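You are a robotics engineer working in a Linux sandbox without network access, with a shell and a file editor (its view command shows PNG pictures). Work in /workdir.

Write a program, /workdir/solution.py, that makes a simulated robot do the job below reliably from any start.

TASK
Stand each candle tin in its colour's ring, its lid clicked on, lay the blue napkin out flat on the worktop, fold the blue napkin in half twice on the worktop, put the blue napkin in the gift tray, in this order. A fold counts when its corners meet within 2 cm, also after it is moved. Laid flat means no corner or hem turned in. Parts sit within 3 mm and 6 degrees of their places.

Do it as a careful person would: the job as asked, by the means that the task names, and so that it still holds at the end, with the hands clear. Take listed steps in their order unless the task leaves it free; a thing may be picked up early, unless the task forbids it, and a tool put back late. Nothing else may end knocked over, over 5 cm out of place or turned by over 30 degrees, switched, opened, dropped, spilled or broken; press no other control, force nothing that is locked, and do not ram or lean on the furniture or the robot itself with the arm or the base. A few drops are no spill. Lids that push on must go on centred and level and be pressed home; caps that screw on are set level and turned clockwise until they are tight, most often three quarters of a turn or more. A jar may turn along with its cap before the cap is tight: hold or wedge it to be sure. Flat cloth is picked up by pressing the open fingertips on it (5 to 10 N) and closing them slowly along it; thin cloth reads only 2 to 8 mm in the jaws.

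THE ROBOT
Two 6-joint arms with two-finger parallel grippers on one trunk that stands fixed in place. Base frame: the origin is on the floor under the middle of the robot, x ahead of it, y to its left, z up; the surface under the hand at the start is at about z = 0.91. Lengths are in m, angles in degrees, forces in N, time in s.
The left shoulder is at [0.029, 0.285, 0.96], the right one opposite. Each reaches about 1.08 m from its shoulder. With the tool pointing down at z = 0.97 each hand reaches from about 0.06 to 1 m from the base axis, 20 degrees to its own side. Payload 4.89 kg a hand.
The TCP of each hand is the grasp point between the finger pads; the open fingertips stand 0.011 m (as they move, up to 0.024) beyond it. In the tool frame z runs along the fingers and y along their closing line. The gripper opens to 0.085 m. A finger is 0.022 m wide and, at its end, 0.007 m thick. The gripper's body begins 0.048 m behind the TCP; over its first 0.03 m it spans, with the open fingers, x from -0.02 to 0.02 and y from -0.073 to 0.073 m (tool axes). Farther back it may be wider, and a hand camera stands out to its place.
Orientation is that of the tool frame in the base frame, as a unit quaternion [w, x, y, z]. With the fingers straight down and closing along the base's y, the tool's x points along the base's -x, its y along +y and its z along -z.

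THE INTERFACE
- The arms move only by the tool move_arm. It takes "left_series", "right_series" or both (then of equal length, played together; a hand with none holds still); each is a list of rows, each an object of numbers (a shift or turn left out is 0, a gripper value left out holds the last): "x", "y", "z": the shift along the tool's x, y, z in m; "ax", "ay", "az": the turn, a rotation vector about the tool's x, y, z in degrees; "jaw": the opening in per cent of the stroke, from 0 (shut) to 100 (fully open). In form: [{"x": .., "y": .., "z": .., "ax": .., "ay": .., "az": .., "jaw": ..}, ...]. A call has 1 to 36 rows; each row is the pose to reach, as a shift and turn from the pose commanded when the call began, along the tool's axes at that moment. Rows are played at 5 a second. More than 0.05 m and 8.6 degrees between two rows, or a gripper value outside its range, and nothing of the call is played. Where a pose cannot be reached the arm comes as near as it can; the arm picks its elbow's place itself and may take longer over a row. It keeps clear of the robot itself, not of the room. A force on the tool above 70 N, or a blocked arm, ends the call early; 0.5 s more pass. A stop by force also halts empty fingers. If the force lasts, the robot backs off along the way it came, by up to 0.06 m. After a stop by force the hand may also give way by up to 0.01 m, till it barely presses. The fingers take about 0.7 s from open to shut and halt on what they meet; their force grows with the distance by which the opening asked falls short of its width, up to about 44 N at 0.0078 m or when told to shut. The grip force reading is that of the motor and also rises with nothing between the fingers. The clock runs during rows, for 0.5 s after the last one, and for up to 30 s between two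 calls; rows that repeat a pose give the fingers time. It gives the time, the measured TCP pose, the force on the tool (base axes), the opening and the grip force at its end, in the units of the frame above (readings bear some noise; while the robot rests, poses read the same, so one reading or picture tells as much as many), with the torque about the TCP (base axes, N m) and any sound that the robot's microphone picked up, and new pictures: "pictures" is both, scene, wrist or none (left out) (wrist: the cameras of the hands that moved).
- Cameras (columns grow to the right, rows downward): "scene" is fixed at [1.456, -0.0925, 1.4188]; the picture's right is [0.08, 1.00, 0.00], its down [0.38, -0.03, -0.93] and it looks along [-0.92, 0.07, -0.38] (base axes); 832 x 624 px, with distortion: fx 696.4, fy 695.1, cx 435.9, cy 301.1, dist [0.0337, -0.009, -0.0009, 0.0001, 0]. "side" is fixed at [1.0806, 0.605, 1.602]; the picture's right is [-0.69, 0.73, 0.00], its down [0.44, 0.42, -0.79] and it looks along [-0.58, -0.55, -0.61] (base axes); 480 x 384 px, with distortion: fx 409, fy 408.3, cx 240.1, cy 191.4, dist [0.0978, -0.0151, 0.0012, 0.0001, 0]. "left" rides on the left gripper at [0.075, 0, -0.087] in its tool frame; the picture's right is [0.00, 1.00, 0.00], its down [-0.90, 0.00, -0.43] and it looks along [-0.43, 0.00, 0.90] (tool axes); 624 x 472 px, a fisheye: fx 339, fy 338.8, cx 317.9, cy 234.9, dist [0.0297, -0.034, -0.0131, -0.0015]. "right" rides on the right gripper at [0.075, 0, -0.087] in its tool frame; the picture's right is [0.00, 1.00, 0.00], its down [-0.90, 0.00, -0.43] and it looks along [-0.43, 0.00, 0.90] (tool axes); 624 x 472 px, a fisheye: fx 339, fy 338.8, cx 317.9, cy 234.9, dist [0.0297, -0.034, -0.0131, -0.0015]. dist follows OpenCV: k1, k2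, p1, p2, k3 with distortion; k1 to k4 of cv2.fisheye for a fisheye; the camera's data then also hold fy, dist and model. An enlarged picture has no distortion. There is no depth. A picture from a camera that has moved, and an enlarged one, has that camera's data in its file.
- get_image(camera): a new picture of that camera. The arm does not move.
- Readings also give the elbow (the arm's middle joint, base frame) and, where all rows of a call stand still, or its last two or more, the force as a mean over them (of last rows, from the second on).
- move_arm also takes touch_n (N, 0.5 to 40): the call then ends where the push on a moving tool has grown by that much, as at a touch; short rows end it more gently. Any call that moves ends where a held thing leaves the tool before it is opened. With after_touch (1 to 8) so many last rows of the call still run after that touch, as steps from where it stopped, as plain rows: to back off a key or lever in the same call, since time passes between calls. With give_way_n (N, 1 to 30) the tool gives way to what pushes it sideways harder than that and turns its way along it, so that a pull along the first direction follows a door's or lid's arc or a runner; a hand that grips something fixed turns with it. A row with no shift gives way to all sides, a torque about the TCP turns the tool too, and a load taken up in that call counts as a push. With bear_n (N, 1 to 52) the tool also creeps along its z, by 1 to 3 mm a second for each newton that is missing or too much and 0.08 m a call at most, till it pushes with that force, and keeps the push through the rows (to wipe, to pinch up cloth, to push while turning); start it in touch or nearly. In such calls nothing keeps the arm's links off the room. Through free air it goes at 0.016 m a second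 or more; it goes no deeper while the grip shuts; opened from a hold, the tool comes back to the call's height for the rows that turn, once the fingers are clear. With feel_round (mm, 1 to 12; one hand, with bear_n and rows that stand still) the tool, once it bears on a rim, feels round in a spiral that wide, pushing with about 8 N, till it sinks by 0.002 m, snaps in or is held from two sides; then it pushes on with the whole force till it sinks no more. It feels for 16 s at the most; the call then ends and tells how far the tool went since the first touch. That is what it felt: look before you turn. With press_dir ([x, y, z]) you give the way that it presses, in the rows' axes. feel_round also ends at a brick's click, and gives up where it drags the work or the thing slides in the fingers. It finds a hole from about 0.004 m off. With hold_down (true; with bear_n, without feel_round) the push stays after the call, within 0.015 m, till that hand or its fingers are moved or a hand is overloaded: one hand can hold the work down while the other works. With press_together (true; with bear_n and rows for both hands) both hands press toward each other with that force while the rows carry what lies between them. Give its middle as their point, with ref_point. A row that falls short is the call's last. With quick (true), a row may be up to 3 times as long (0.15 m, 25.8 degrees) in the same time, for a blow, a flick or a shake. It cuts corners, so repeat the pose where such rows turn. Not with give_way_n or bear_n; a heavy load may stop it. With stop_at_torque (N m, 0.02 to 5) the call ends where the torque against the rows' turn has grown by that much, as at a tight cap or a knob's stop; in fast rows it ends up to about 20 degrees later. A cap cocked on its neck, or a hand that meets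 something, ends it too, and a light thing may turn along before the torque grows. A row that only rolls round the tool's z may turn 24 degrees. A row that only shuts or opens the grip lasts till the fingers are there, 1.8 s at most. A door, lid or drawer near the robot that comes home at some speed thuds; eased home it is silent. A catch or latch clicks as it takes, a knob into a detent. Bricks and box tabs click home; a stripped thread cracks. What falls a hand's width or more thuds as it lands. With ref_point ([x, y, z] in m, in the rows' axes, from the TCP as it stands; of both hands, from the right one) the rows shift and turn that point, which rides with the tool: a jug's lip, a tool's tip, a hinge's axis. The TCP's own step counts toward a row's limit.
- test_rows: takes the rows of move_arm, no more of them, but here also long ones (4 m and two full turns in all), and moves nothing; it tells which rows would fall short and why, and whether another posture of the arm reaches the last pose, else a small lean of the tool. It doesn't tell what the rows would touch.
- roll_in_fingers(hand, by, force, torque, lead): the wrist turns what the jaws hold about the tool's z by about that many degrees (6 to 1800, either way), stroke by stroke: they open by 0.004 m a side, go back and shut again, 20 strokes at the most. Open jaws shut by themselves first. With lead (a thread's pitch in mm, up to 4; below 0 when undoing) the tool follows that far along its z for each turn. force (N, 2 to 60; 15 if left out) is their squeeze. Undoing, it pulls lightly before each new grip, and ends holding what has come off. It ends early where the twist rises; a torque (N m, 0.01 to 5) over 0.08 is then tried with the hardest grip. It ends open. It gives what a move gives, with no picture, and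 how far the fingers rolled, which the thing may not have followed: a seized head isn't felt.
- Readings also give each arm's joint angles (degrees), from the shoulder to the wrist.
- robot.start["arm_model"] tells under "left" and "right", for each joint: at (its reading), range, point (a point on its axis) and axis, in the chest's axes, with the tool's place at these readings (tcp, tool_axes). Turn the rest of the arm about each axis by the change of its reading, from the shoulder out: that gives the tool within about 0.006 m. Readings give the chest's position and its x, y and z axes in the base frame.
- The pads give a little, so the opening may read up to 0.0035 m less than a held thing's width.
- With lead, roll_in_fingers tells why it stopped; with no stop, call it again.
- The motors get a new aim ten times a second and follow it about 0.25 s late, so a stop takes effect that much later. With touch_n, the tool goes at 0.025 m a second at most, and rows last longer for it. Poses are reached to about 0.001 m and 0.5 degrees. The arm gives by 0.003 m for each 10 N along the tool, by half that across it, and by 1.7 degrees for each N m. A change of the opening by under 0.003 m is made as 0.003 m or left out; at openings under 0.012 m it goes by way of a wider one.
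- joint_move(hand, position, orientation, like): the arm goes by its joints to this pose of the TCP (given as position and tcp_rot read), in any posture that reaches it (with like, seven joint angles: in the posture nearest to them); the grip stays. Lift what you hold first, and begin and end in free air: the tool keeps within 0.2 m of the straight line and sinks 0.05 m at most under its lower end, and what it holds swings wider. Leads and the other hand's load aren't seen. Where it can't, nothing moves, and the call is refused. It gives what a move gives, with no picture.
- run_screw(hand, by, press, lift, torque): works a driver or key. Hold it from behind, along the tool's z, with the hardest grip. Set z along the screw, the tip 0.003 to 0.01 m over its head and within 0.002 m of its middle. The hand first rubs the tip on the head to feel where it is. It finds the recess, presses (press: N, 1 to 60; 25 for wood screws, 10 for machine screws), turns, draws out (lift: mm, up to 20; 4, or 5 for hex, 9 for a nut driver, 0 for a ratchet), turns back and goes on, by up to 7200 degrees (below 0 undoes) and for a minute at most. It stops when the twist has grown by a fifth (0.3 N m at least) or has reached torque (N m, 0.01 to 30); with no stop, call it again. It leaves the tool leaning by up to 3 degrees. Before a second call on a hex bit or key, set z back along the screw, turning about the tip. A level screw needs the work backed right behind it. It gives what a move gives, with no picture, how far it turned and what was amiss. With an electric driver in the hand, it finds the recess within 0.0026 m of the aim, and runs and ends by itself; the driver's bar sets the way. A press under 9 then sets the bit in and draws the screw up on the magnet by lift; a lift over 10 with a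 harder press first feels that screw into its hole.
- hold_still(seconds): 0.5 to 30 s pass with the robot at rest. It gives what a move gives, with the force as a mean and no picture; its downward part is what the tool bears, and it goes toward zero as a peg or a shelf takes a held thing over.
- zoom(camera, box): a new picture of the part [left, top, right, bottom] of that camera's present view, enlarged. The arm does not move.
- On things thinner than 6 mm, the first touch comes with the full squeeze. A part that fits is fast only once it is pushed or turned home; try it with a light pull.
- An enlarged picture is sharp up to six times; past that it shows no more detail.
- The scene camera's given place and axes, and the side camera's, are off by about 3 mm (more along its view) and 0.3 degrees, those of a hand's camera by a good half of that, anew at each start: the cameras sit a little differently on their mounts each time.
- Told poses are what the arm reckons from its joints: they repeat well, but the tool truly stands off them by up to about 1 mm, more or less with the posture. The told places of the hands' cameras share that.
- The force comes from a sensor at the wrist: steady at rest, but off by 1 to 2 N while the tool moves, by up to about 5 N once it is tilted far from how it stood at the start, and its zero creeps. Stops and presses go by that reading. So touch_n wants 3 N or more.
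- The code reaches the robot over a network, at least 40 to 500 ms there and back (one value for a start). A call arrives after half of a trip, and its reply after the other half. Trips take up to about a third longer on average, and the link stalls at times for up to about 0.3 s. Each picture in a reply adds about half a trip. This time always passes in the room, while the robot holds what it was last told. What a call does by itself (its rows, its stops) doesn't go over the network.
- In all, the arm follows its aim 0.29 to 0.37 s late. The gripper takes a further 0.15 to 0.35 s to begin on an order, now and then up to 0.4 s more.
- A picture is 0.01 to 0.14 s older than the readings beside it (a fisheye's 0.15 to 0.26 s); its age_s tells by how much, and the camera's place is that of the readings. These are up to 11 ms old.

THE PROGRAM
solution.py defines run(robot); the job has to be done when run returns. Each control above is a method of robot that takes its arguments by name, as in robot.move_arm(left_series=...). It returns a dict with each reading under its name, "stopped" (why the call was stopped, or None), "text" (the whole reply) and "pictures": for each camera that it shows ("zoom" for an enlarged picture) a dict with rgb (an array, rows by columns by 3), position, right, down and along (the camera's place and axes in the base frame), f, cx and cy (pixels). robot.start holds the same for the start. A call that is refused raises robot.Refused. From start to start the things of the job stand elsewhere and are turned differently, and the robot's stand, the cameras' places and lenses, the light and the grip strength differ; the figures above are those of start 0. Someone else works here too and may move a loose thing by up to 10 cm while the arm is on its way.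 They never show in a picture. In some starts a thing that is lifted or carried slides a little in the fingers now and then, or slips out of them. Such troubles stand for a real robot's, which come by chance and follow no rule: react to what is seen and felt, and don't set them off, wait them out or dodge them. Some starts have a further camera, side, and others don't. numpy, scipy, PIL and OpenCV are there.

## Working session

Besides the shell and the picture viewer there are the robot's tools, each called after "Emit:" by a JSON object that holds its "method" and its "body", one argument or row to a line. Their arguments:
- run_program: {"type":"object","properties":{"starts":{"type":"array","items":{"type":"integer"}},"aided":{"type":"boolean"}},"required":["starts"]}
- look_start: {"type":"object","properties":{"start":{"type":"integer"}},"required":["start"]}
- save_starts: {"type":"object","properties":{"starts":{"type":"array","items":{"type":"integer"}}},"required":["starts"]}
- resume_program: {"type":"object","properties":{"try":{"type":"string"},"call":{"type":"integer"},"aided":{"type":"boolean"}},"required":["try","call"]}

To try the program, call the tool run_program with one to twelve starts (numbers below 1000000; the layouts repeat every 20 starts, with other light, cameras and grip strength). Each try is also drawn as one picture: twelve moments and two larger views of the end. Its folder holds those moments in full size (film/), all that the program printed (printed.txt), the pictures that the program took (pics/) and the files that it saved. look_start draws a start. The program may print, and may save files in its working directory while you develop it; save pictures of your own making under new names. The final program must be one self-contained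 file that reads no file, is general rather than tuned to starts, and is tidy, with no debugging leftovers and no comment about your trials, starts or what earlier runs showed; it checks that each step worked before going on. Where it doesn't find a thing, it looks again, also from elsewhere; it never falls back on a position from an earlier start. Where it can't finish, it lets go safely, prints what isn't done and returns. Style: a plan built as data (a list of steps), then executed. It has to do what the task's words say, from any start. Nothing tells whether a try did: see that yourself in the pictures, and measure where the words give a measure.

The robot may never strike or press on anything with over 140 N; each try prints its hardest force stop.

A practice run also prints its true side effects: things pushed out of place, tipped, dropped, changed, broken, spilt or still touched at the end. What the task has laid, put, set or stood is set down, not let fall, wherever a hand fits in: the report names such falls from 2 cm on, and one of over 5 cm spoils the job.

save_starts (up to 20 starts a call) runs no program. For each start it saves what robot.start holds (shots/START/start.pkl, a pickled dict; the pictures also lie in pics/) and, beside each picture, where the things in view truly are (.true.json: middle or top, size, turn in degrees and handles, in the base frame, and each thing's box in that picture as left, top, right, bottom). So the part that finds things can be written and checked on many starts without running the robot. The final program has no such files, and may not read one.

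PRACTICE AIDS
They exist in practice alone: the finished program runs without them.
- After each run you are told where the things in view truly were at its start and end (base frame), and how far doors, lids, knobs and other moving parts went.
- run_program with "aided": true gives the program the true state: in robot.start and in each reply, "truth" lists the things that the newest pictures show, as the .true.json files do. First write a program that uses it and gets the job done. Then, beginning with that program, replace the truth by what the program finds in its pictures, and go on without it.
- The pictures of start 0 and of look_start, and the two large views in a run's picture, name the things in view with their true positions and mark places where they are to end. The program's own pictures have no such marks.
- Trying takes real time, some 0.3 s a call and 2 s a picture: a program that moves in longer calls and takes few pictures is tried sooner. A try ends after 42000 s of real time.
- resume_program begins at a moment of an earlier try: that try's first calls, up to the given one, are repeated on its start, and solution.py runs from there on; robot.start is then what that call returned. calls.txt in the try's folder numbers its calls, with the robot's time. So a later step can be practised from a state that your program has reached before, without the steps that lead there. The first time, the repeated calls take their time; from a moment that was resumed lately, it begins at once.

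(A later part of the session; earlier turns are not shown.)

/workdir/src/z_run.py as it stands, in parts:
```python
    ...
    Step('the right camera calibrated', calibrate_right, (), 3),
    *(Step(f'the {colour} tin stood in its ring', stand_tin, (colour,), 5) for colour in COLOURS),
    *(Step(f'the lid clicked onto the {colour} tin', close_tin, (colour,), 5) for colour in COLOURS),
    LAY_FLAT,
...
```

Emit:
{"method": "run_program", "body": {
  "starts": [260,261,263,265,272,277],
  "aided": true
}}

```text
start 260: the program ran to its end; ended at 546 s after 279 calls; force stops 0; side effects: none; picture: runs/026_start260/film.png
truly, at the start (base frame, m): candle tin middle [0.53, -0.453, 0.927], turned -87.0 degrees; candle tin middle [0.504, -0.334, 0.927], turned 94.0 degrees; candle tin middle [0.674, -0.12, 0.927], turned -10.0 degrees; candle tin middle [0.695, -0.254, 0.927], turned 95.0 degrees; tin lid middle [0.529, -0.182, 0.916], turned -97.0 degrees; tin lid middle [0.582, -0.378, 0.916], turned -171.0 degrees; tin lid middle [0.614, -0.256, 0.916], turned -176.0 degrees; tin lid middle [0.674, -0.404, 0.916], turned 171.0 degrees; blue napkin middle [0.613, 0.075, 0.928], its own corners [[0.638, 0.116, 0.911], [0.683, 0.031, 0.911], [0.551, -0.025, 0.911], [0.521, 0.184, 0.911]], 30% lying open; worktop top [0.85, 0.12, 0.91], turned -90.0 degrees; gift tray top [0.605, 0.364, 0.914], turned -90.0 degrees; gift tray middle [0.605, 0.44, 0.922], turned -90.0 degrees; whelk shell middle [0.76, 0.372, 0.923], turned 64.0 degrees; scallop shell middle [0.776, 0.316, 0.919], turned -134.0 degrees; cockle shell middle [0.76, 0.422, 0.921], turned -74.0 degrees; whelk shell middle [0.835, 0.325, 0.926], turned 69.0 degrees
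truly, at the end (base frame, m): candle tin middle [0.643, 0.47, 0.932], turned -30.0 degrees; candle tin middle [0.571, 0.353, 0.932], turned 91.0 degrees; candle tin middle [0.548, 0.543, 0.932], turned -11.0 degrees; candle tin middle [0.548, 0.471, 0.932], turned 97.0 degrees; tin lid middle [0.522, 0.198, 0.917], turned -98.0 degrees; tin lid middle [0.582, -0.378, 0.916], turned -171.0 degrees; tin lid middle [0.614, -0.256, 0.916], turned -176.0 degrees; tin lid middle [0.674, -0.404, 0.916], turned 171.0 degrees; blue napkin middle [0.613, 0.075, 0.928], its own corners [[0.638, 0.116, 0.911], [0.683, 0.031, 0.911], [0.551, -0.025, 0.911], [0.522, 0.184, 0.911]], 30% lying open; worktop top [0.85, 0.12, 0.91], turned -90.0 degrees; gift tray top [0.596, 0.333, 0.914], turned -90.0 degrees; gift tray middle [0.596, 0.409, 0.922], turned -90.0 degrees; scallop shell middle [0.768, 0.488, 0.92], turned -86.0 degrees; cockle shell middle [0.76, 0.422, 0.921], turned -74.0 degrees; kitchen scale tare button middle [0.754, 0.68, 0.929], slid to -0.0 (shut 0.0, open 0.002); whelk shell middle [0.83, 0.491, 0.926], turned -51.0 degrees
truly, parts that move: kitchen scale tare button slides from 0 (shut) to 2 (open) mm: -0 at the start, -0 to -0 on the way, -0 at the end; top linen drawer unit drawer slides from 0 (shut) to 475 (open) mm: -0 at the start, -0 to -0 on the way, -0 at the end; second linen drawer unit drawer slides from 0 (shut) to 475 (open) mm: 0 at the start, 0 to 0 on the way, 0 at the end

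start 261: the program ran to its end; ended at 446 s after 241 calls; force stops 0; side effects: none; picture: runs/026_start261/film.png
truly, at the start (base frame, m): candle tin middle [0.621, -0.212, 0.927], turned 77.0 degrees; candle tin middle [0.581, -0.293, 0.927], turned 34.0 degrees; candle tin middle [0.832, -0.076, 0.927], turned 98.0 degrees; candle tin middle [0.669, -0.129, 0.927], turned 7.0 degrees; tin lid middle [0.572, -0.41, 0.916], turned -17.0 degrees; tin lid middle [0.571, -0.492, 0.916], turned 94.0 degrees; tin lid middle [0.702, -0.411, 0.916], turned -97.0 degrees; tin lid middle [0.729, -0.494, 0.916], turned 25.0 degrees; blue napkin middle [0.651, 0.013, 0.926], its own corners [[0.681, 0.071, 0.911], [0.717, -0.03, 0.911], [0.608, -0.084, 0.914], [0.569, 0.126, 0.911]], 29% lying open; worktop top [0.9, 0.12, 0.91], turned -90.0 degrees; gift tray top [0.655, 0.364, 0.914], turned -90.0 degrees; gift tray middle [0.655, 0.44, 0.922], turned -90.0 degrees; whelk shell middle [0.81, 0.372, 0.923], turned 64.0 degrees; scallop shell middle [0.826, 0.316, 0.919], turned -134.0 degrees; cockle shell middle [0.81, 0.422, 0.921], turned -74.0 degrees
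truly, at the end (base frame, m): candle tin middle [0.702, 0.573, 0.932], turned 79.0 degrees; candle tin middle [0.661, 0.5, 0.938], turned 31.0 degrees; candle tin middle [0.599, 0.661, 0.927], turned 106.0 degrees; candle tin middle [0.609, 0.501, 0.932], turned 8.0 degrees; tin lid middle [0.709, 0.581, 0.95], turned 32.0 degrees; tin lid middle [0.571, -0.492, 0.916], turned 94.0 degrees; tin lid middle [0.702, -0.411, 0.916], turned -97.0 degrees; tin lid middle [0.729, -0.494, 0.916], turned 25.0 degrees; blue napkin middle [0.651, 0.013, 0.926], its own corners [[0.681, 0.071, 0.911], [0.717, -0.03, 0.911], [0.608, -0.084, 0.914], [0.569, 0.126, 0.911]], 29% lying open; worktop top [0.9, 0.12, 0.91], turned -90.0 degrees; gift tray top [0.655, 0.364, 0.914], turned -90.0 degrees; gift tray middle [0.655, 0.44, 0.922], turned -90.0 degrees; scallop shell middle [0.818, 0.488, 0.92], turned -86.0 degrees; cockle shell middle [0.81, 0.422, 0.921], turned -74.0 degrees; whelk shell middle [0.81, 0.372, 0.923], turned 64.0 degrees; whelk shell middle [0.88, 0.491, 0.926], turned -51.0 degrees
truly, parts that move: kitchen scale tare button slides from 0 (shut) to 2 (open) mm: -0 at the start, -0 to -0 on the way, -0 at the end; top linen drawer unit drawer slides from 0 (shut) to 475 (open) mm: -0 at the start, -0 to -0 on the way, -0 at the end

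start 263: the program ran to its end; ended at 498 s after 263 calls; force stops 0; side effects: none; picture: runs/026_start263/film.png
truly, at the start (base frame, m): candle tin middle [0.619, -0.154, 0.927], turned -116.0 degrees; candle tin middle [0.581, -0.239, 0.927], turned 128.0 degrees; candle tin middle [0.707, -0.15, 0.927], turned 179.0 degrees; candle tin middle [0.711, -0.231, 0.927], turned 145.0 degrees; tin lid middle [0.567, -0.336, 0.916], turned -94.0 degrees; tin lid middle [0.599, -0.452, 0.916], turned 166.0 degrees; tin lid middle [0.72, -0.352, 0.916], turned -64.0 degrees; tin lid middle [0.725, -0.453, 0.916], turned 92.0 degrees; blue napkin middle [0.674, 0.08, 0.924], its own corners [[0.713, 0.113, 0.911], [0.737, 0.02, 0.911], [0.607, 0.001, 0.911], [0.626, 0.218, 0.911]], 31% lying open; worktop top [0.9, 0.17, 0.91], turned -90.0 degrees; gift tray top [0.655, 0.414, 0.914], turned -90.0 degrees; gift tray middle [0.655, 0.49, 0.922], turned -90.0 degrees
truly, at the end (base frame, m): candle tin middle [0.702, 0.623, 0.932], turned -116.0 degrees; candle tin middle [0.702, 0.551, 0.932], turned 121.0 degrees; candle tin middle [0.608, 0.622, 0.932], turned -148.0 degrees; candle tin middle [0.608, 0.551, 0.932], turned 145.0 degrees; tin lid middle [0.678, 0.63, 0.94], turned -98.0 degrees; tin lid middle [0.599, -0.452, 0.916], turned 166.0 degrees; tin lid middle [0.571, 0.236, 0.916], turned -64.0 degrees; tin lid middle [0.725, -0.453, 0.916], turned 92.0 degrees; blue napkin middle [0.674, 0.08, 0.924], its own corners [[0.713, 0.113, 0.911], [0.737, 0.02, 0.911], [0.607, 0.001, 0.911], [0.626, 0.218, 0.911]], 31% lying open; worktop top [0.9, 0.17, 0.91], turned -90.0 degrees; gift tray top [0.655, 0.414, 0.914], turned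 -90.0 degrees; gift tray middle [0.655, 0.49, 0.922], turned -90.0 degrees; scallop shell middle [0.818, 0.538, 0.92], turned -86.0 degrees; cockle shell middle [0.81, 0.472, 0.921], turned -74.0 degrees; whelk shell middle [0.811, 0.422, 0.923], turned 64.0 degrees; whelk shell middle [0.88, 0.541, 0.926], turned -51.0 degrees
truly, parts that move: kitchen scale tare button slides from 0 (shut) to 2 (open) mm: -0 at the start, -0 to -0 on the way, -0 at the end; top linen drawer unit drawer slides from 0 (shut) to 475 (open) mm: -0 at the start, -0 to -0 on the way, -0 at the end; second linen drawer unit drawer slides from 0 (shut) to 475 (open) mm: 0 at the start, 0 to 0 on the way, 0 at the end

start 265: the program ran to its end; ended at 1021 s after 430 calls; force stops 0; side effects: none; picture: runs/026_start265/film.png
truly, at the start (base frame, m): candle tin middle [0.603, -0.361, 0.927], turned 167.0 degrees; candle tin middle [0.597, -0.454, 0.927], turned 135.0 degrees; candle tin middle [0.757, -0.227, 0.927], turned -35.0 degrees; candle tin middle [0.709, -0.372, 0.927], turned 35.0 degrees; tin lid middle [0.682, -0.494, 0.916], turned 12.0 degrees; tin lid middle [0.631, -0.594, 0.916], turned 29.0 degrees; tin lid middle [0.765, -0.456, 0.916], turned -172.0 degrees; tin lid middle [0.764, -0.583, 0.916], turned -133.0 degrees; blue napkin middle [0.721, -0.024, 0.924], its own corners [[0.763, 0.006, 0.911], [0.794, -0.084, 0.911], [0.615, -0.101, 0.911], [0.669, 0.106, 0.911]], 33% lying open; worktop top [0.95, 0.02, 0.91], turned -90.0 degrees; gift tray top [0.705, 0.264, 0.914], turned -90.0 degrees
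truly, at the end (base frame, m): candle tin middle [0.704, 0.543, 0.932], turned 179.0 degrees; candle tin middle [0.7, 0.472, 0.932], turned 150.0 degrees; candle tin middle [0.611, 0.549, 0.932], turned -48.0 degrees; candle tin middle [0.608, 0.477, 0.932], turned 42.0 degrees; tin lid middle [0.58, 0.468, 0.94], turned -34.0 degrees; tin lid middle [0.7, 0.472, 0.945], turned 175.0 degrees; tin lid middle [0.727, 0.522, 0.94], turned -169.0 degrees; tin lid middle [0.611, 0.549, 0.945], turned -142.0 degrees; blue napkin middle [0.72, -0.025, 0.923], its own corners [[0.763, 0.006, 0.911], [0.794, -0.084, 0.911], [0.599, -0.098, 0.911], [0.67, 0.106, 0.911]], 35% lying open; worktop top [0.95, 0.02, 0.91], turned -90.0 degrees; gift tray top [0.646, 0.338, 0.914], turned -93.0 degrees; gift tray middle [0.65, 0.413, 0.922], turned -93.0 degrees; kitchen scale tare button middle [0.854, 0.58, 0.929], slid to -0.0 (shut 0.0, open 0.002); scallop shell middle [0.868, 0.388, 0.92], turned -86.0 degrees; cockle shell middle [0.86, 0.322, 0.921], turned -74.0 degrees; whelk shell middle [0.93, 0.391, 0.926], turned -51.0 degrees
truly, parts that move: kitchen scale tare button slides from 0 (shut) to 2 (open) mm: -0 at the start, -0 to -0 on the way, -0 at the end; top linen drawer unit drawer slides from 0 (shut) to 475 (open) mm: -0 at the start, -0 to -0 on the way, -0 at the end

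start 272: the program ran to its end; ended at 510 s after 242 calls; force stops 0; side effects: none; picture: runs/026_start272/film.png
truly, at the start (base frame, m): candle tin middle [0.573, -0.284, 0.927], turned -104.0 degrees; candle tin middle [0.565, -0.378, 0.927], turned 134.0 degrees; candle tin middle [0.541, -0.488, 0.927], turned -23.0 degrees; candle tin middle [0.653, -0.337, 0.927], turned 3.0 degrees; tin lid middle [0.621, -0.485, 0.916], turned -97.0 degrees; tin lid middle [0.59, -0.574, 0.916], turned -89.0 degrees; tin lid middle [0.725, -0.436, 0.916], turned -168.0 degrees; tin lid middle [0.687, -0.585, 0.916], turned -119.0 degrees; blue napkin middle [0.707, -0.094, 0.929], its own corners [[0.732, -0.063, 0.911], [0.777, -0.111, 0.911], [0.655, -0.191, 0.911], [0.609, -0.011, 0.911]], 29% lying open; worktop top [0.9, 0.02, 0.91], turned -90.0 degrees; gift tray top [0.655, 0.264, 0.914], turned -90.0 degrees
truly, at the end (base frame, m): candle tin middle [0.702, 0.474, 0.932], turned -103.0 degrees; candle tin middle [0.702, 0.401, 0.932], turned 133.0 degrees; candle tin middle [0.606, 0.471, 0.938], turned -25.0 degrees; candle tin middle [0.608, 0.401, 0.932], turned 3.0 degrees; tin lid middle [0.621, -0.485, 0.916], turned -97.0 degrees; tin lid middle [0.59, -0.574, 0.916], turned -89.0 degrees; tin lid middle [0.725, -0.436, 0.916], turned -168.0 degrees; tin lid middle [0.687, -0.585, 0.916], turned -119.0 degrees; blue napkin middle [0.707, -0.094, 0.929], its own corners [[0.732, -0.063, 0.911], [0.777, -0.111, 0.911], [0.655, -0.191, 0.911], [0.609, -0.011, 0.911]], 29% lying open; worktop top [0.9, 0.02, 0.91], turned -90.0 degrees; gift tray top [0.655, 0.264, 0.914], turned -90.0 degrees; gift tray middle [0.655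, 0.34, 0.922], turned -90.0 degrees; kitchen scale tare button middle [0.804, 0.58, 0.929], slid to -0.0 (shut 0.0, open 0.002); scallop shell middle [0.818, 0.388, 0.92], turned -86.0 degrees; cockle shell middle [0.81, 0.322, 0.921], turned -74.0 degrees; trivet middle [0.64, 0.77, 0.919], turned -90.0 degrees
truly, parts that move: kitchen scale tare button slides from 0 (shut) to 2 (open) mm: -0 at the start, -0 to -0 on the way, -0 at the end; top linen drawer unit drawer slides from 0 (shut) to 475 (open) mm: -0 at the start, -0 to -0 on the way, -0 at the end

start 277: the program ran to its end; ended at 459 s after 200 calls; force stops 0; side effects: none; picture: runs/026_start277/film.png
truly, at the start (base frame, m): candle tin middle [0.469, -0.283, 0.927], turned -70.0 degrees; candle tin middle [0.547, -0.292, 0.927], turned 92.0 degrees; candle tin middle [0.637, -0.415, 0.927], turned 79.0 degrees; candle tin middle [0.614, -0.178, 0.927], turned 101.0 degrees; tin lid middle [0.5, -0.185, 0.916], turned 158.0 degrees; tin lid middle [0.583, -0.553, 0.916], turned -19.0 degrees; tin lid middle [0.543, -0.41, 0.916], turned -25.0 degrees; tin lid middle [0.637, -0.318, 0.916], turned -86.0 degrees; blue napkin middle [0.576, 0.012, 0.927], its own corners [[0.615, 0.032, 0.911], [0.647, -0.049, 0.911], [0.52, -0.062, 0.911], [0.527, 0.127, 0.911]], 32% lying open; worktop top [0.8, 0.07, 0.91], turned -90.0 degrees; gift tray top [0.555, 0.314, 0.914], turned -90.0 degrees; gift tray middle [0.555, 0.39, 0.922], turned -90.0 degrees; whelk shell middle [0.711, 0.322, 0.923], turned 64.0 degrees; scallop shell middle [0.726, 0.266, 0.919], turned -134.0 degrees; tea towel middle [0.79, -0.375, 0.913], its own corners [[0.676, -0.542, 0.911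], [0.681, -0.54, 0.913], [0.68, -0.534, 0.914], [0.68, -0.529, 0.916]], 27% lying open; cockle shell middle [0.71, 0.372, 0.921], turned -74.0 degrees
truly, at the end (base frame, m): candle tin middle [0.603, 0.523, 0.932], turned -21.0 degrees; candle tin middle [0.601, 0.442, 0.943], turned 113.0 degrees; candle tin middle [0.505, 0.522, 0.938], turned 79.0 degrees; candle tin middle [0.509, 0.451, 0.932], turned 101.0 degrees; tin lid middle [0.5, -0.185, 0.916], turned 158.0 degrees; tin lid middle [0.583, -0.553, 0.916], turned -19.0 degrees; tin lid middle [0.543, -0.41, 0.916], turned -25.0 degrees; tin lid middle [0.637, -0.318, 0.916], turned -86.0 degrees; blue napkin middle [0.576, 0.012, 0.927], its own corners [[0.615, 0.032, 0.911], [0.647, -0.049, 0.911], [0.52, -0.062, 0.911], [0.527, 0.127, 0.911]], 32% lying open; worktop top [0.8, 0.07, 0.91], turned -90.0 degrees; gift tray top [0.555, 0.314, 0.914], turned -90.0 degrees; gift tray middle [0.555, 0.39, 0.922], turned -90.0 degrees; kitchen scale tare button middle [0.704, 0.63, 0.929], slid to -0.0 (shut 0.0, open 0.002); scallop shell middle [0.718, 0.438, 0.92], turned -86.0 degrees; cockle shell middle [0.71, 0.372, 0.921], turned -74.0 degrees; trivet middle [0.54, 0.82, 0.919], turned -90.0 degrees
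truly, parts that move: kitchen scale tare button slides from 0 (shut) to 2 (open) mm: -0 at the start, -0 to -0 on the way, -0 at the end; top linen drawer unit drawer slides from 0 (shut) to 475 (open) mm: -0 at the start, -0 to -0 on the way, -0 at the end
```

```bash
cd /workdir && for s in 277 272 263; do echo == $s; awk '/DROP/{f=1} f' runs/026_start$s/log.txt | grep -v 'dropped' | head -${N:-13} | sed -e 's/ stood in its ring//' -e 's/the lid clicked onto the/lid/' | cut -c1-170; done; echo == 265; grep 'DROP\|trouble\|done:\|felt' runs/026_start265/log.txt | grep -v dropped | sed -e 's/ stood in its ring//' -e 's/the lid clicked onto the/lid/' | cut -c1-120
```

```text
== 277
121 DROP miss
129   fit q15 tin [0.5076 0.5196 0.9576] [ 1.2 -3.5 13.6] 0.0 0.34
129   fit q16 tin [0.5075 0.5195 0.9578] [ 1.1 -3.5 -6.2] 0.0 0.33
129   fit q17 tin [0.5011 0.5057 0.9898] [ -5.4 -17.4   5.8] 0.0 0.24
129 trouble the orange tin it is not where it was seen
142   discs q18 pale(0.51,0.44)[0.18,-0.34] teal(0.60,0.53)[-0.59,-0.10] pale(0.60,0.45)[0.18,-0.37] orange(0.51,0.53)[0.31,-0.75] pale(0.70,0.43)[0.04,-0.18]
148   fit q19 tin [0.5079 0.5194 0.958 ] [ 1.  -6.5 14. ] 0.0 0.33
148   fit q20 tin [0.5079 0.5196 0.9575] [ 1.1  6.7 -6.5] 0.0 0.34
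148   fit q21 tin [0.5013 0.5025 0.9923] [-5.3  2.6  8.3] 0.0 0.24
148 trouble the orange tin it is not where it was seen
161   discs q22 pale(0.51,0.44)[0.18,-0.33] teal(0.61,0.53)[-0.58,-0.09] pale(0.60,0.45)[0.18,-0.37] orange(0.51,0.53)[0.30,-0.73] pale(0.70,0.43)[0.04,-0.18]
166   fit q23 tin [0.5079 0.5197 0.9576] [ 0.9 -5.2 13.6] 0.0 0.35
166   fit q24 tin [0.5079 0.5197 0.9575] [ 1.1  7.8 -6.5] 0.0 0.34
== 272
133 DROP miss
141   fit q16 tin [0.6087 0.4707 0.9553] [ 2.5 -2.4 11.3] 0.0 0.35
141   fit q17 tin [0.6087 0.4707 0.9553] [ 2.5 -2.4 -8.7] 0.0 0.35
141   fit q18 tin [0.6025 0.4579 0.9875] [ -3.8 -15.1   3.5] 0.0 0.25
141 trouble the orange tin it is not where it was seen
152   discs q19 pale(0.61,0.39)[0.09,-0.30] teal(0.71,0.48)[-0.59,-0.09] pale(0.70,0.39)[0.08,-0.32] orange(0.61,0.48)[0.14,-0.58] pale(0.80,0.38)[0.00,-0.04]
157   fit q20 tin [0.6087 0.4709 0.9553] [ 0.7 -3.9 11.3] 0.0 0.36
157   fit q21 tin [0.6086 0.4712 0.9548] [ 0.6  9.5 -9.2] 0.0 0.36
157   fit q22 tin [0.6028 0.4546 0.9884] [-5.3  6.   4.4] 0.0 0.25
157 trouble the orange tin it is not where it was seen
169   discs q23 teal(0.71,0.48)[-0.60,-0.09] pale(0.61,0.39)[0.11,-0.30] pale(0.70,0.40)[0.10,-0.33] orange(0.61,0.48)[0.17,-0.57] pale(0.81,0.38)[0.00,-0.06]
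174   fit q24 tin [0.6087 0.4709 0.955 ] [ 0.7 -3.9 11. ] 0.0 0.34
174   fit q25 tin [0.6087 0.4708 0.9551] [ 0.7  9.1 -8.9] 0.0 0.37
== 263
104 DROP miss
110   fit q15 tin [0.6081 0.6227 0.9497] [ 2.1 -0.6  5.7] 0.0 0.49
118   fit q16 ring [0.608  0.623  0.9231] [ 2.  -0.4  0.1] 0.0 0.49
118   fit q17 tin [0.606  0.6984 0.9992] [-0.1 -0.2  0. ] 0.0 0.51
125 touch [0.0003 0.0002 0.0005] 0.0 [-0.0002 -0.0005  0.0006 -0.1621  0.0396 -0.081 ]
130   fit q18 tin [0.6077 0.6224 0.9504] [-0.2 -0.6  1.4] 0.0 0.57
130 seated [-0.0002 -0.0006  0.0014]
130 done: the orange tin
132   discs q19 pale(0.57,-0.33)[0.10,-0.14] purple(0.71,-0.23)[0.37,0.43] pale(0.71,-0.35)[0.13,-0.24] pale(0.72,-0.44)[0.14,-0.24] pale(0.60,-0.44)[0.11,-0.14] pink(0.5
136   fit q20 tin [ 0.7107 -0.2312  0.9439] [ 0.5  0.4 -0.1] 0.0 0.56
155   fit q21 tin [0.5729 0.2368 0.9453] [1.9 0.8 1.3] 0.0 0.59
165   fit q22 ring [0.6079 0.5512 0.9236] [-0.1  2.2  0.6] 0.0 0.49
165   fit q23 tin [0.6085 0.6241 0.9982] [ 0.1 -0.3  0. ] 0.4 0.52
== 265
27 done: the gift tray found
43 done: the right camera calibrated
55 trouble the teal tin the fingers did not close on it
108 done: the teal tin
144 DROP miss
173 done: the orange tin
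224 done: the purple tin
264 DROP ('tray', -0.06024324037173143) [0.745 0.433] candle tin [0.742, 0.424, 0.941] 0
296 done: the pink tin
338 DROP miss
356 trouble lid teal tin the fingers did not close on it
427 felt [-0.002   0.0015  0.013  -0.6483 -0.2388  0.3242]
453 felt [ 8.0000e-04 -6.0000e-04  1.6600e-02  1.8757e+00  1.6960e-01 -7.4500e-02]
479 felt [ 1.300e-03  2.700e-03  1.340e-02  1.304e+00  3.392e-01 -8.275e-01]
495 trouble lid teal tin it did not go into its place
547 felt [ 0.0023 -0.0024  0.0109  1.0929  0.4411 -1.0425]
573 felt [ 0.0017 -0.0013  0.0132  0.4475  0.3521  0.111 ]
599 felt [ 4.000e-04 -1.000e-04  1.710e-02  7.721e-01 -4.952e-01  3.029e-01]
614 trouble lid teal tin it did not go into its place
649 DROP ('tray', -0.07907409569758658) [0.609 0.443] tin lid [0.593, 0.418, 0.943] 104
718 done: lid orange tin
757 DROP ('heap', 0.02016869073259886) [0.618 0.01 ] tin lid [0.619, 0.003, 0.918] 2
803 felt [-7.0000e-04  1.3000e-03  1.0500e-02  1.4581e+00 -2.0460e-01  1.3000e-03]
822 trouble lid purple tin it did not go into its place
870 felt [-1.2000e-03  2.0000e-04  8.1000e-03 -3.8104e+00 -1.0301e+00  1.0617e+00]
885 trouble lid purple tin it did not go into its place
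933 felt [-3.0000e-04 -1.6000e-03  1.1100e-02 -5.0269e+00 -5.1000e-02 -3.2550e-01]
949 trouble lid purple tin it did not go into its place
977 DROP ('heap', 0.007683831304625799) [ 0.635 -0.019] tin lid [0.636, -0.035, 0.917] 0
1021 done: lid pink tin
```

```bash
cd /workdir && awk '$1>=338 && $1<=560' runs/026_start265/log.txt | grep -v 'discs' | sed -e 's/ stood in its ring//' -e 's/the lid clicked onto the/lid/' | cut -c1-200 | head -40; echo; awk '/DROP/{f=1} f' runs/026_start260/log.txt | grep -v 'dropped\|discs' | sed -e 's/ stood in its ring//' | cut -c1-170 | head -24
```

```text
338 DROP miss
338 trouble lid teal tin dropped
345   fit q38 lid [0.7525 0.4804 0.9352] [ 0.6  5.7 13.2] 0.0 0.42
356 trouble lid teal tin the fingers did not close on it
371   fit q41 lid [ 0.6821 -0.4938  0.9218] [ 2.4 -0.6 -0.2] 0.0 0.66
391   fit q42 lid [ 0.6191 -0.1692  0.9224] [ 0.1 -0.2  0.4] 0.0 0.6
403   fit q43 tin [0.7509 0.4713 0.9498] [-1.1 -3.5  0.8] 0.0 0.49
403   fit q44 lid [0.7496 0.5508 0.9788] [0.6 0.1 0.6] 0.2 0.64
408   SHORT left [ 0.75   0.471  0.974 90.     0.241 -0.   ] [-0.001  0.001  0.006  0.162  0.004 -0.891] [ 0.1  2.7 11.5]
410 touch [ 0.001  -0.0006 -0.0061] 0.2 [-0.001   0.0007  0.0191  0.1621 -0.0786  0.0002]
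427   TEXT ['left'] {'bear_n': 8, 'feel_round': 3} the left tool went since the first touch: [-0.0008, 0.0009, -0.0061]
427 felt [-0.002   0.0015  0.013  -0.6483 -0.2388  0.3242]
429   SHORT left [ 0.751  0.55   0.987 90.     0.     0.   ] [-2.000e-03  1.000e-03 -4.000e-03  1.297e+00  3.240e-01  4.000e-03] [ 0.7 -0.3 -0.5]
429   fit q45 tin [0.7374 0.4669 0.9497] [-13.5  -4.4   0.7] 0.0 0.5
429   fit q46 lid [0.7504 0.5556 0.9739] [0.6 4.3 0.7] 12.3 0.62
434   SHORT left [ 0.737  0.461  0.973 90.    12.337  0.279] [ 0.001  0.     0.005  0.082  0.254 -0.514] [ 0.   3.7 10.4]
435 touch [-0.0006 -0.0002 -0.0049] 12.3 [ 2.000e-04 -5.000e-04  1.860e-02  0.000e+00 -2.388e-01  1.268e-01]
453   TEXT ['left'] {'bear_n': 8, 'feel_round': 3} the left tool went since the first touch: [0.0007, -0.0006, -0.0018]
453 felt [ 8.0000e-04 -6.0000e-04  1.6600e-02  1.8757e+00  1.6960e-01 -7.4500e-02]
455   SHORT left [ 0.751  0.55   0.987 90.     0.    -0.   ] [-0.001 -0.001 -0.005 -0.405 -0.808  0.651] [ 0.4  0.3 -0.5]
455   fit q47 tin [0.7342 0.459  0.9497] [-3.2 -8.   0.7] 0.0 0.48
455   fit q48 lid [0.7516 0.5431 0.9807] [ 0.7 -5.4  8.7] 12.1 0.53
460   SHORT left [ 7.3300e-01  4.6400e-01  9.6700e-01  9.0000e+01  1.2092e+01 -8.6000e-02] [ 0.001  0.001  0.007  0.245  0.662 -0.942] [ 1.3  2.9 15. ]
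462 touch [-0.0008 -0.001  -0.0066] 12.1 [ 1.000e-03 -2.000e-04  1.750e-02  4.890e-01  4.114e-01 -3.473e-01]
479   TEXT ['left'] {'bear_n': 8, 'feel_round': 3} the left tool went since the first touch: [-0.0004, 0.0021, -0.0036]
479 felt [ 1.300e-03  2.700e-03  1.340e-02  1.304e+00  3.392e-01 -8.275e-01]
481   SHORT left [ 0.751  0.55   0.987 90.     0.     0.   ] [-0.001  0.001 -0.004 -0.162  0.     0.324] [ 0.8  0.1 -0.7]
486   SHORT left [ 0.619 -0.169  0.952 90.     0.     0.   ] [ 0.002 -0.    -0.005 -0.162  0.     0.324] [0.4 0.3 0.1]
495 trouble lid teal tin it did not go into its place
511   fit q52 lid [ 0.6206 -0.177   0.9225] [1.5 0.  0.5] 0.0 0.62
523   fit q53 tin [0.7331 0.4565 0.9498] [-0.2  0.3  0.8] 0.0 0.53
523   fit q54 lid [0.7317 0.5309 0.9773] [ 0.5 -0.3  0.3] -0.2 0.64
528   SHORT left [ 7.32e-01  4.57e-01  9.75e-01  9.15e+01 -1.74e-01 -5.00e-03] [ 0.002  0.     0.005  0.121 -0.058 -0.728] [ 2.1  3.  11.1]
530 touch [-0.0018 -0.0004 -0.0054] -0.2 [ 1.400e-03 -1.000e-04  1.540e-02 -2.034e-01  9.970e-02 -5.632e-01]
547   TEXT ['left'] {'bear_n': 8, 'feel_round': 3} the left tool went since the first touch: [0.0005, -0.0028, -0.0024]
547 felt [ 0.0023 -0.0024  0.0109  1.0929  0.4411 -1.0425]
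549   SHORT left [ 0.731  0.531  0.987 91.5    0.     0.   ] [-0.    -0.001 -0.004 -0.771 -0.327  0.484] [ 0.4  0.4 -0.5]
549   fit q55 tin [0.7271 0.4592 0.9496] [-6.   2.7  0.6] 0.0 0.52
549   fit q56 lid [0.7325 0.5312 0.977 ] [2.  0.6 4.1] 5.6 0.52
556 touch [-0.0001  0.0006 -0.0019] 5.6 [ 0.0006 -0.0005  0.0149 -0.1214  0.0276 -0.0844]

110 DROP miss
116   fit q15 tin [0.5579 0.5737 0.95  ] [1.7 0.7 6. ] 0.0 0.48
125   fit q16 ring [0.5582 0.5728 0.9239] [ 2.  -0.1  0.9] 0.0 0.49
125   fit q17 tin [0.556  0.6483 0.9989] [0.3 0.  0.2] -0.5 0.52
133 touch [-0.0005 -0.0001  0.    ] -0.5 [ 2.000e-04 -2.000e-04  1.600e-03 -1.621e-01 -2.756e-01 -8.130e-02]
138   fit q18 tin [0.558  0.5723 0.95  ] [-0.1 -0.6  1. ] 0.0 0.57
138 seated [-0.0001 -0.0006  0.001 ]
138 done: the orange tin
145   fit q20 tin [ 0.6952 -0.254   0.944 ] [ 3.9  1.4 -0. ] 0.0 0.53
164   fit q21 tin [0.5215 0.1886 0.9449] [0.5 0.6 0.9] 0.0 0.6
174   fit q22 ring [0.5579 0.5011 0.9233] [-0.3  2.2  0.3] 0.0 0.5
174   fit q23 tin [0.5569 0.5745 0.9983] [0.  0.2 0.2] 1.1 0.55
182 touch [0.0009 0.0002 0.    ] 1.1 [ 5.000e-04  2.000e-04  7.000e-04 -3.242e-01 -5.000e-02  7.490e-02]
187   fit q24 tin [0.5583 0.5011 0.9498] [ 0.4 -0.   0.8] 0.0 0.57
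187 seated [ 0.0004 -0.      0.0008]
187 done: the purple tin
189   fit q25 tin [ 0.504  -0.3339  0.9439] [ 0.5  0.3 -0.1] 0.0 0.54
209   fit q26 tin [0.5215 0.1886 0.945 ] [0.5 0.6 1. ] 0.0 0.6
227 DROP ('tray', -0.06024324037173143) [0.627 0.499] candle tin [0.605, 0.479, 0.942] 34
251   fit q32 tin [0.6054 0.4693 0.9635] [  0.6 -13.3  19.5] 0.0 0.32
251   fit q33 tin [0.6051 0.466  0.9762] [  4.2 -19.4  12.2] 0.0 0.35
251   fit q34 tin [0.6047 0.4816 0.9976] [ 7.6 -6.6 13.6] 0.0 0.24
251 trouble the pink tin it is not where it was seen
280   fit q40 tin [0.6044 0.4694 0.9643] [ -0.4 -14.2  20.3] 0.0 0.32
```

```bash
cd /workdir && grep -l 'left the tool\|slipped out' runs/*/log.txt runs/*/printed.txt 2>/dev/null | cut -d/ -f2 | sort -u | tr '\n' ' '; echo; for f in $(grep -l 'left the tool' runs/*/log.txt); do echo $f; grep -m1 -B2 -A4 'left the tool' $f | grep -v discs | cut -c1-190 | grep 'fit\|TEXT'; done; for r in 008 009 021 025 026; do ls -d runs/${r}_* | wc -l; done | tr '\n' ' '
```

```text
003_start2 004_start13 005_start2 007_start0 007_start9 008_start4 009_start107 009_start118 009_start119 010_start113 011_start112 017_start109 020_start105 020_start109 020_start111 021_start211 021_start215 024_start242 026_start261 
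runs/009_start107/log.txt
47   fit q9 tin [ 0.5024 -0.1653  0.9448] [1.8 0.5 0.8] 0.0 0.57
55   TEXT ['left'] {} stopped in row 5 (left hand): the held thing left the tool; the commanded pose is now the measured one
63   fit q11 tin [ 0.5033 -0.1596  0.9447] [0.7 1.4 0.7] 0.0 0.57
76   fit q12 ring [0.6509 0.5732 0.9233] [-1.1 -1.8  0.3] 0.0 0.52
runs/009_start118/log.txt
307   fit q38 lid [ 0.6185 -0.4381  0.9218] [ 5.7 -0.4 -0.2] 0.0 0.64
317   TEXT ['right'] {} stopped in row 9 (right hand): the held thing left the tool; the commanded pose is now the measured one
322   fit q40 lid [ 0.5815 -0.2726  0.9221] [ 2.7 -1.3  0.1] 0.0 0.67
344   fit q41 lid [0.4711 0.2361 0.922 ] [0.1 0.1 0. ] 0.0 0.66
runs/009_start119/log.txt
336   fit q43 lid [ 0.7097 -0.6147  0.9223] [ 3.1 -1.6  0.3] 0.0 0.65
346   TEXT ['right'] {} stopped in row 14 (right hand): the held thing left the tool; the commanded pose is now the measured one
354   fit q45 lid [ 0.6221 -0.2015  0.9245] [0.7 0.7 2.5] 0.0 0.64
366   fit q46 tin [0.6078 0.3507 0.9501] [0.1 2.6 1.1] 0.0 0.59
runs/010_start113/log.txt
158   TEXT ['right'] {} stopped in row 12 (right hand): the held thing left the tool; the commanded pose is now the measured one
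runs/011_start112/log.txt
170   TEXT ['left', 'right'] {} stopped in row 11 (left hand): the held thing left the tool; the commanded pose is now the measured one
runs/017_start109/log.txt
67   TEXT ['right'] {} stopped in row 7 (right hand): the held thing left the tool; the commanded pose is now the measured one
runs/020_start105/log.txt
64   TEXT ['left', 'right'] {} stopped in row 3 (left hand): the held thing left the tool; the commanded pose is now the measured one
runs/020_start111/log.txt
78   TEXT ['left', 'right'] {} stopped in row 6 (right hand): the held thing left the tool; the commanded pose is now the measured one
runs/021_start211/log.txt
454   TEXT ['left', 'right'] {} stopped in row 3 (right hand): the held thing left the tool; the commanded pose is now the measured one
runs/021_start215/log.txt
317   fit q40 lid [ 0.5466 -0.5164  0.9225] [0.2 2.5 0.5] 0.0 0.63
326   TEXT ['right'] {} stopped in row 10 (right hand): the held thing left the tool; the commanded pose is now the measured one
335   fit q42 lid [ 0.6063 -0.3117  0.9222] [0.3 1.8 0.2] 0.0 0.65
354   fit q43 lid [0.7042 0.0863 0.9229] [-0.8  0.3  0.9] 0.0 0.66
runs/024_start242/log.txt
195   TEXT ['left', 'right'] {} stopped in row 3 (right hand): the held thing left the tool; the commanded pose is now the measured one
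runs/026_start261/log.txt
126   fit q16 tin [0.6084 0.5722 0.9507] [ 2.4 -0.6  6.7] 0.0 0.51
134   TEXT ['left'] {} stopped in row 6 (left hand): the held thing left the tool; the commanded pose is now the measured one
4 6 12 8 6 
```

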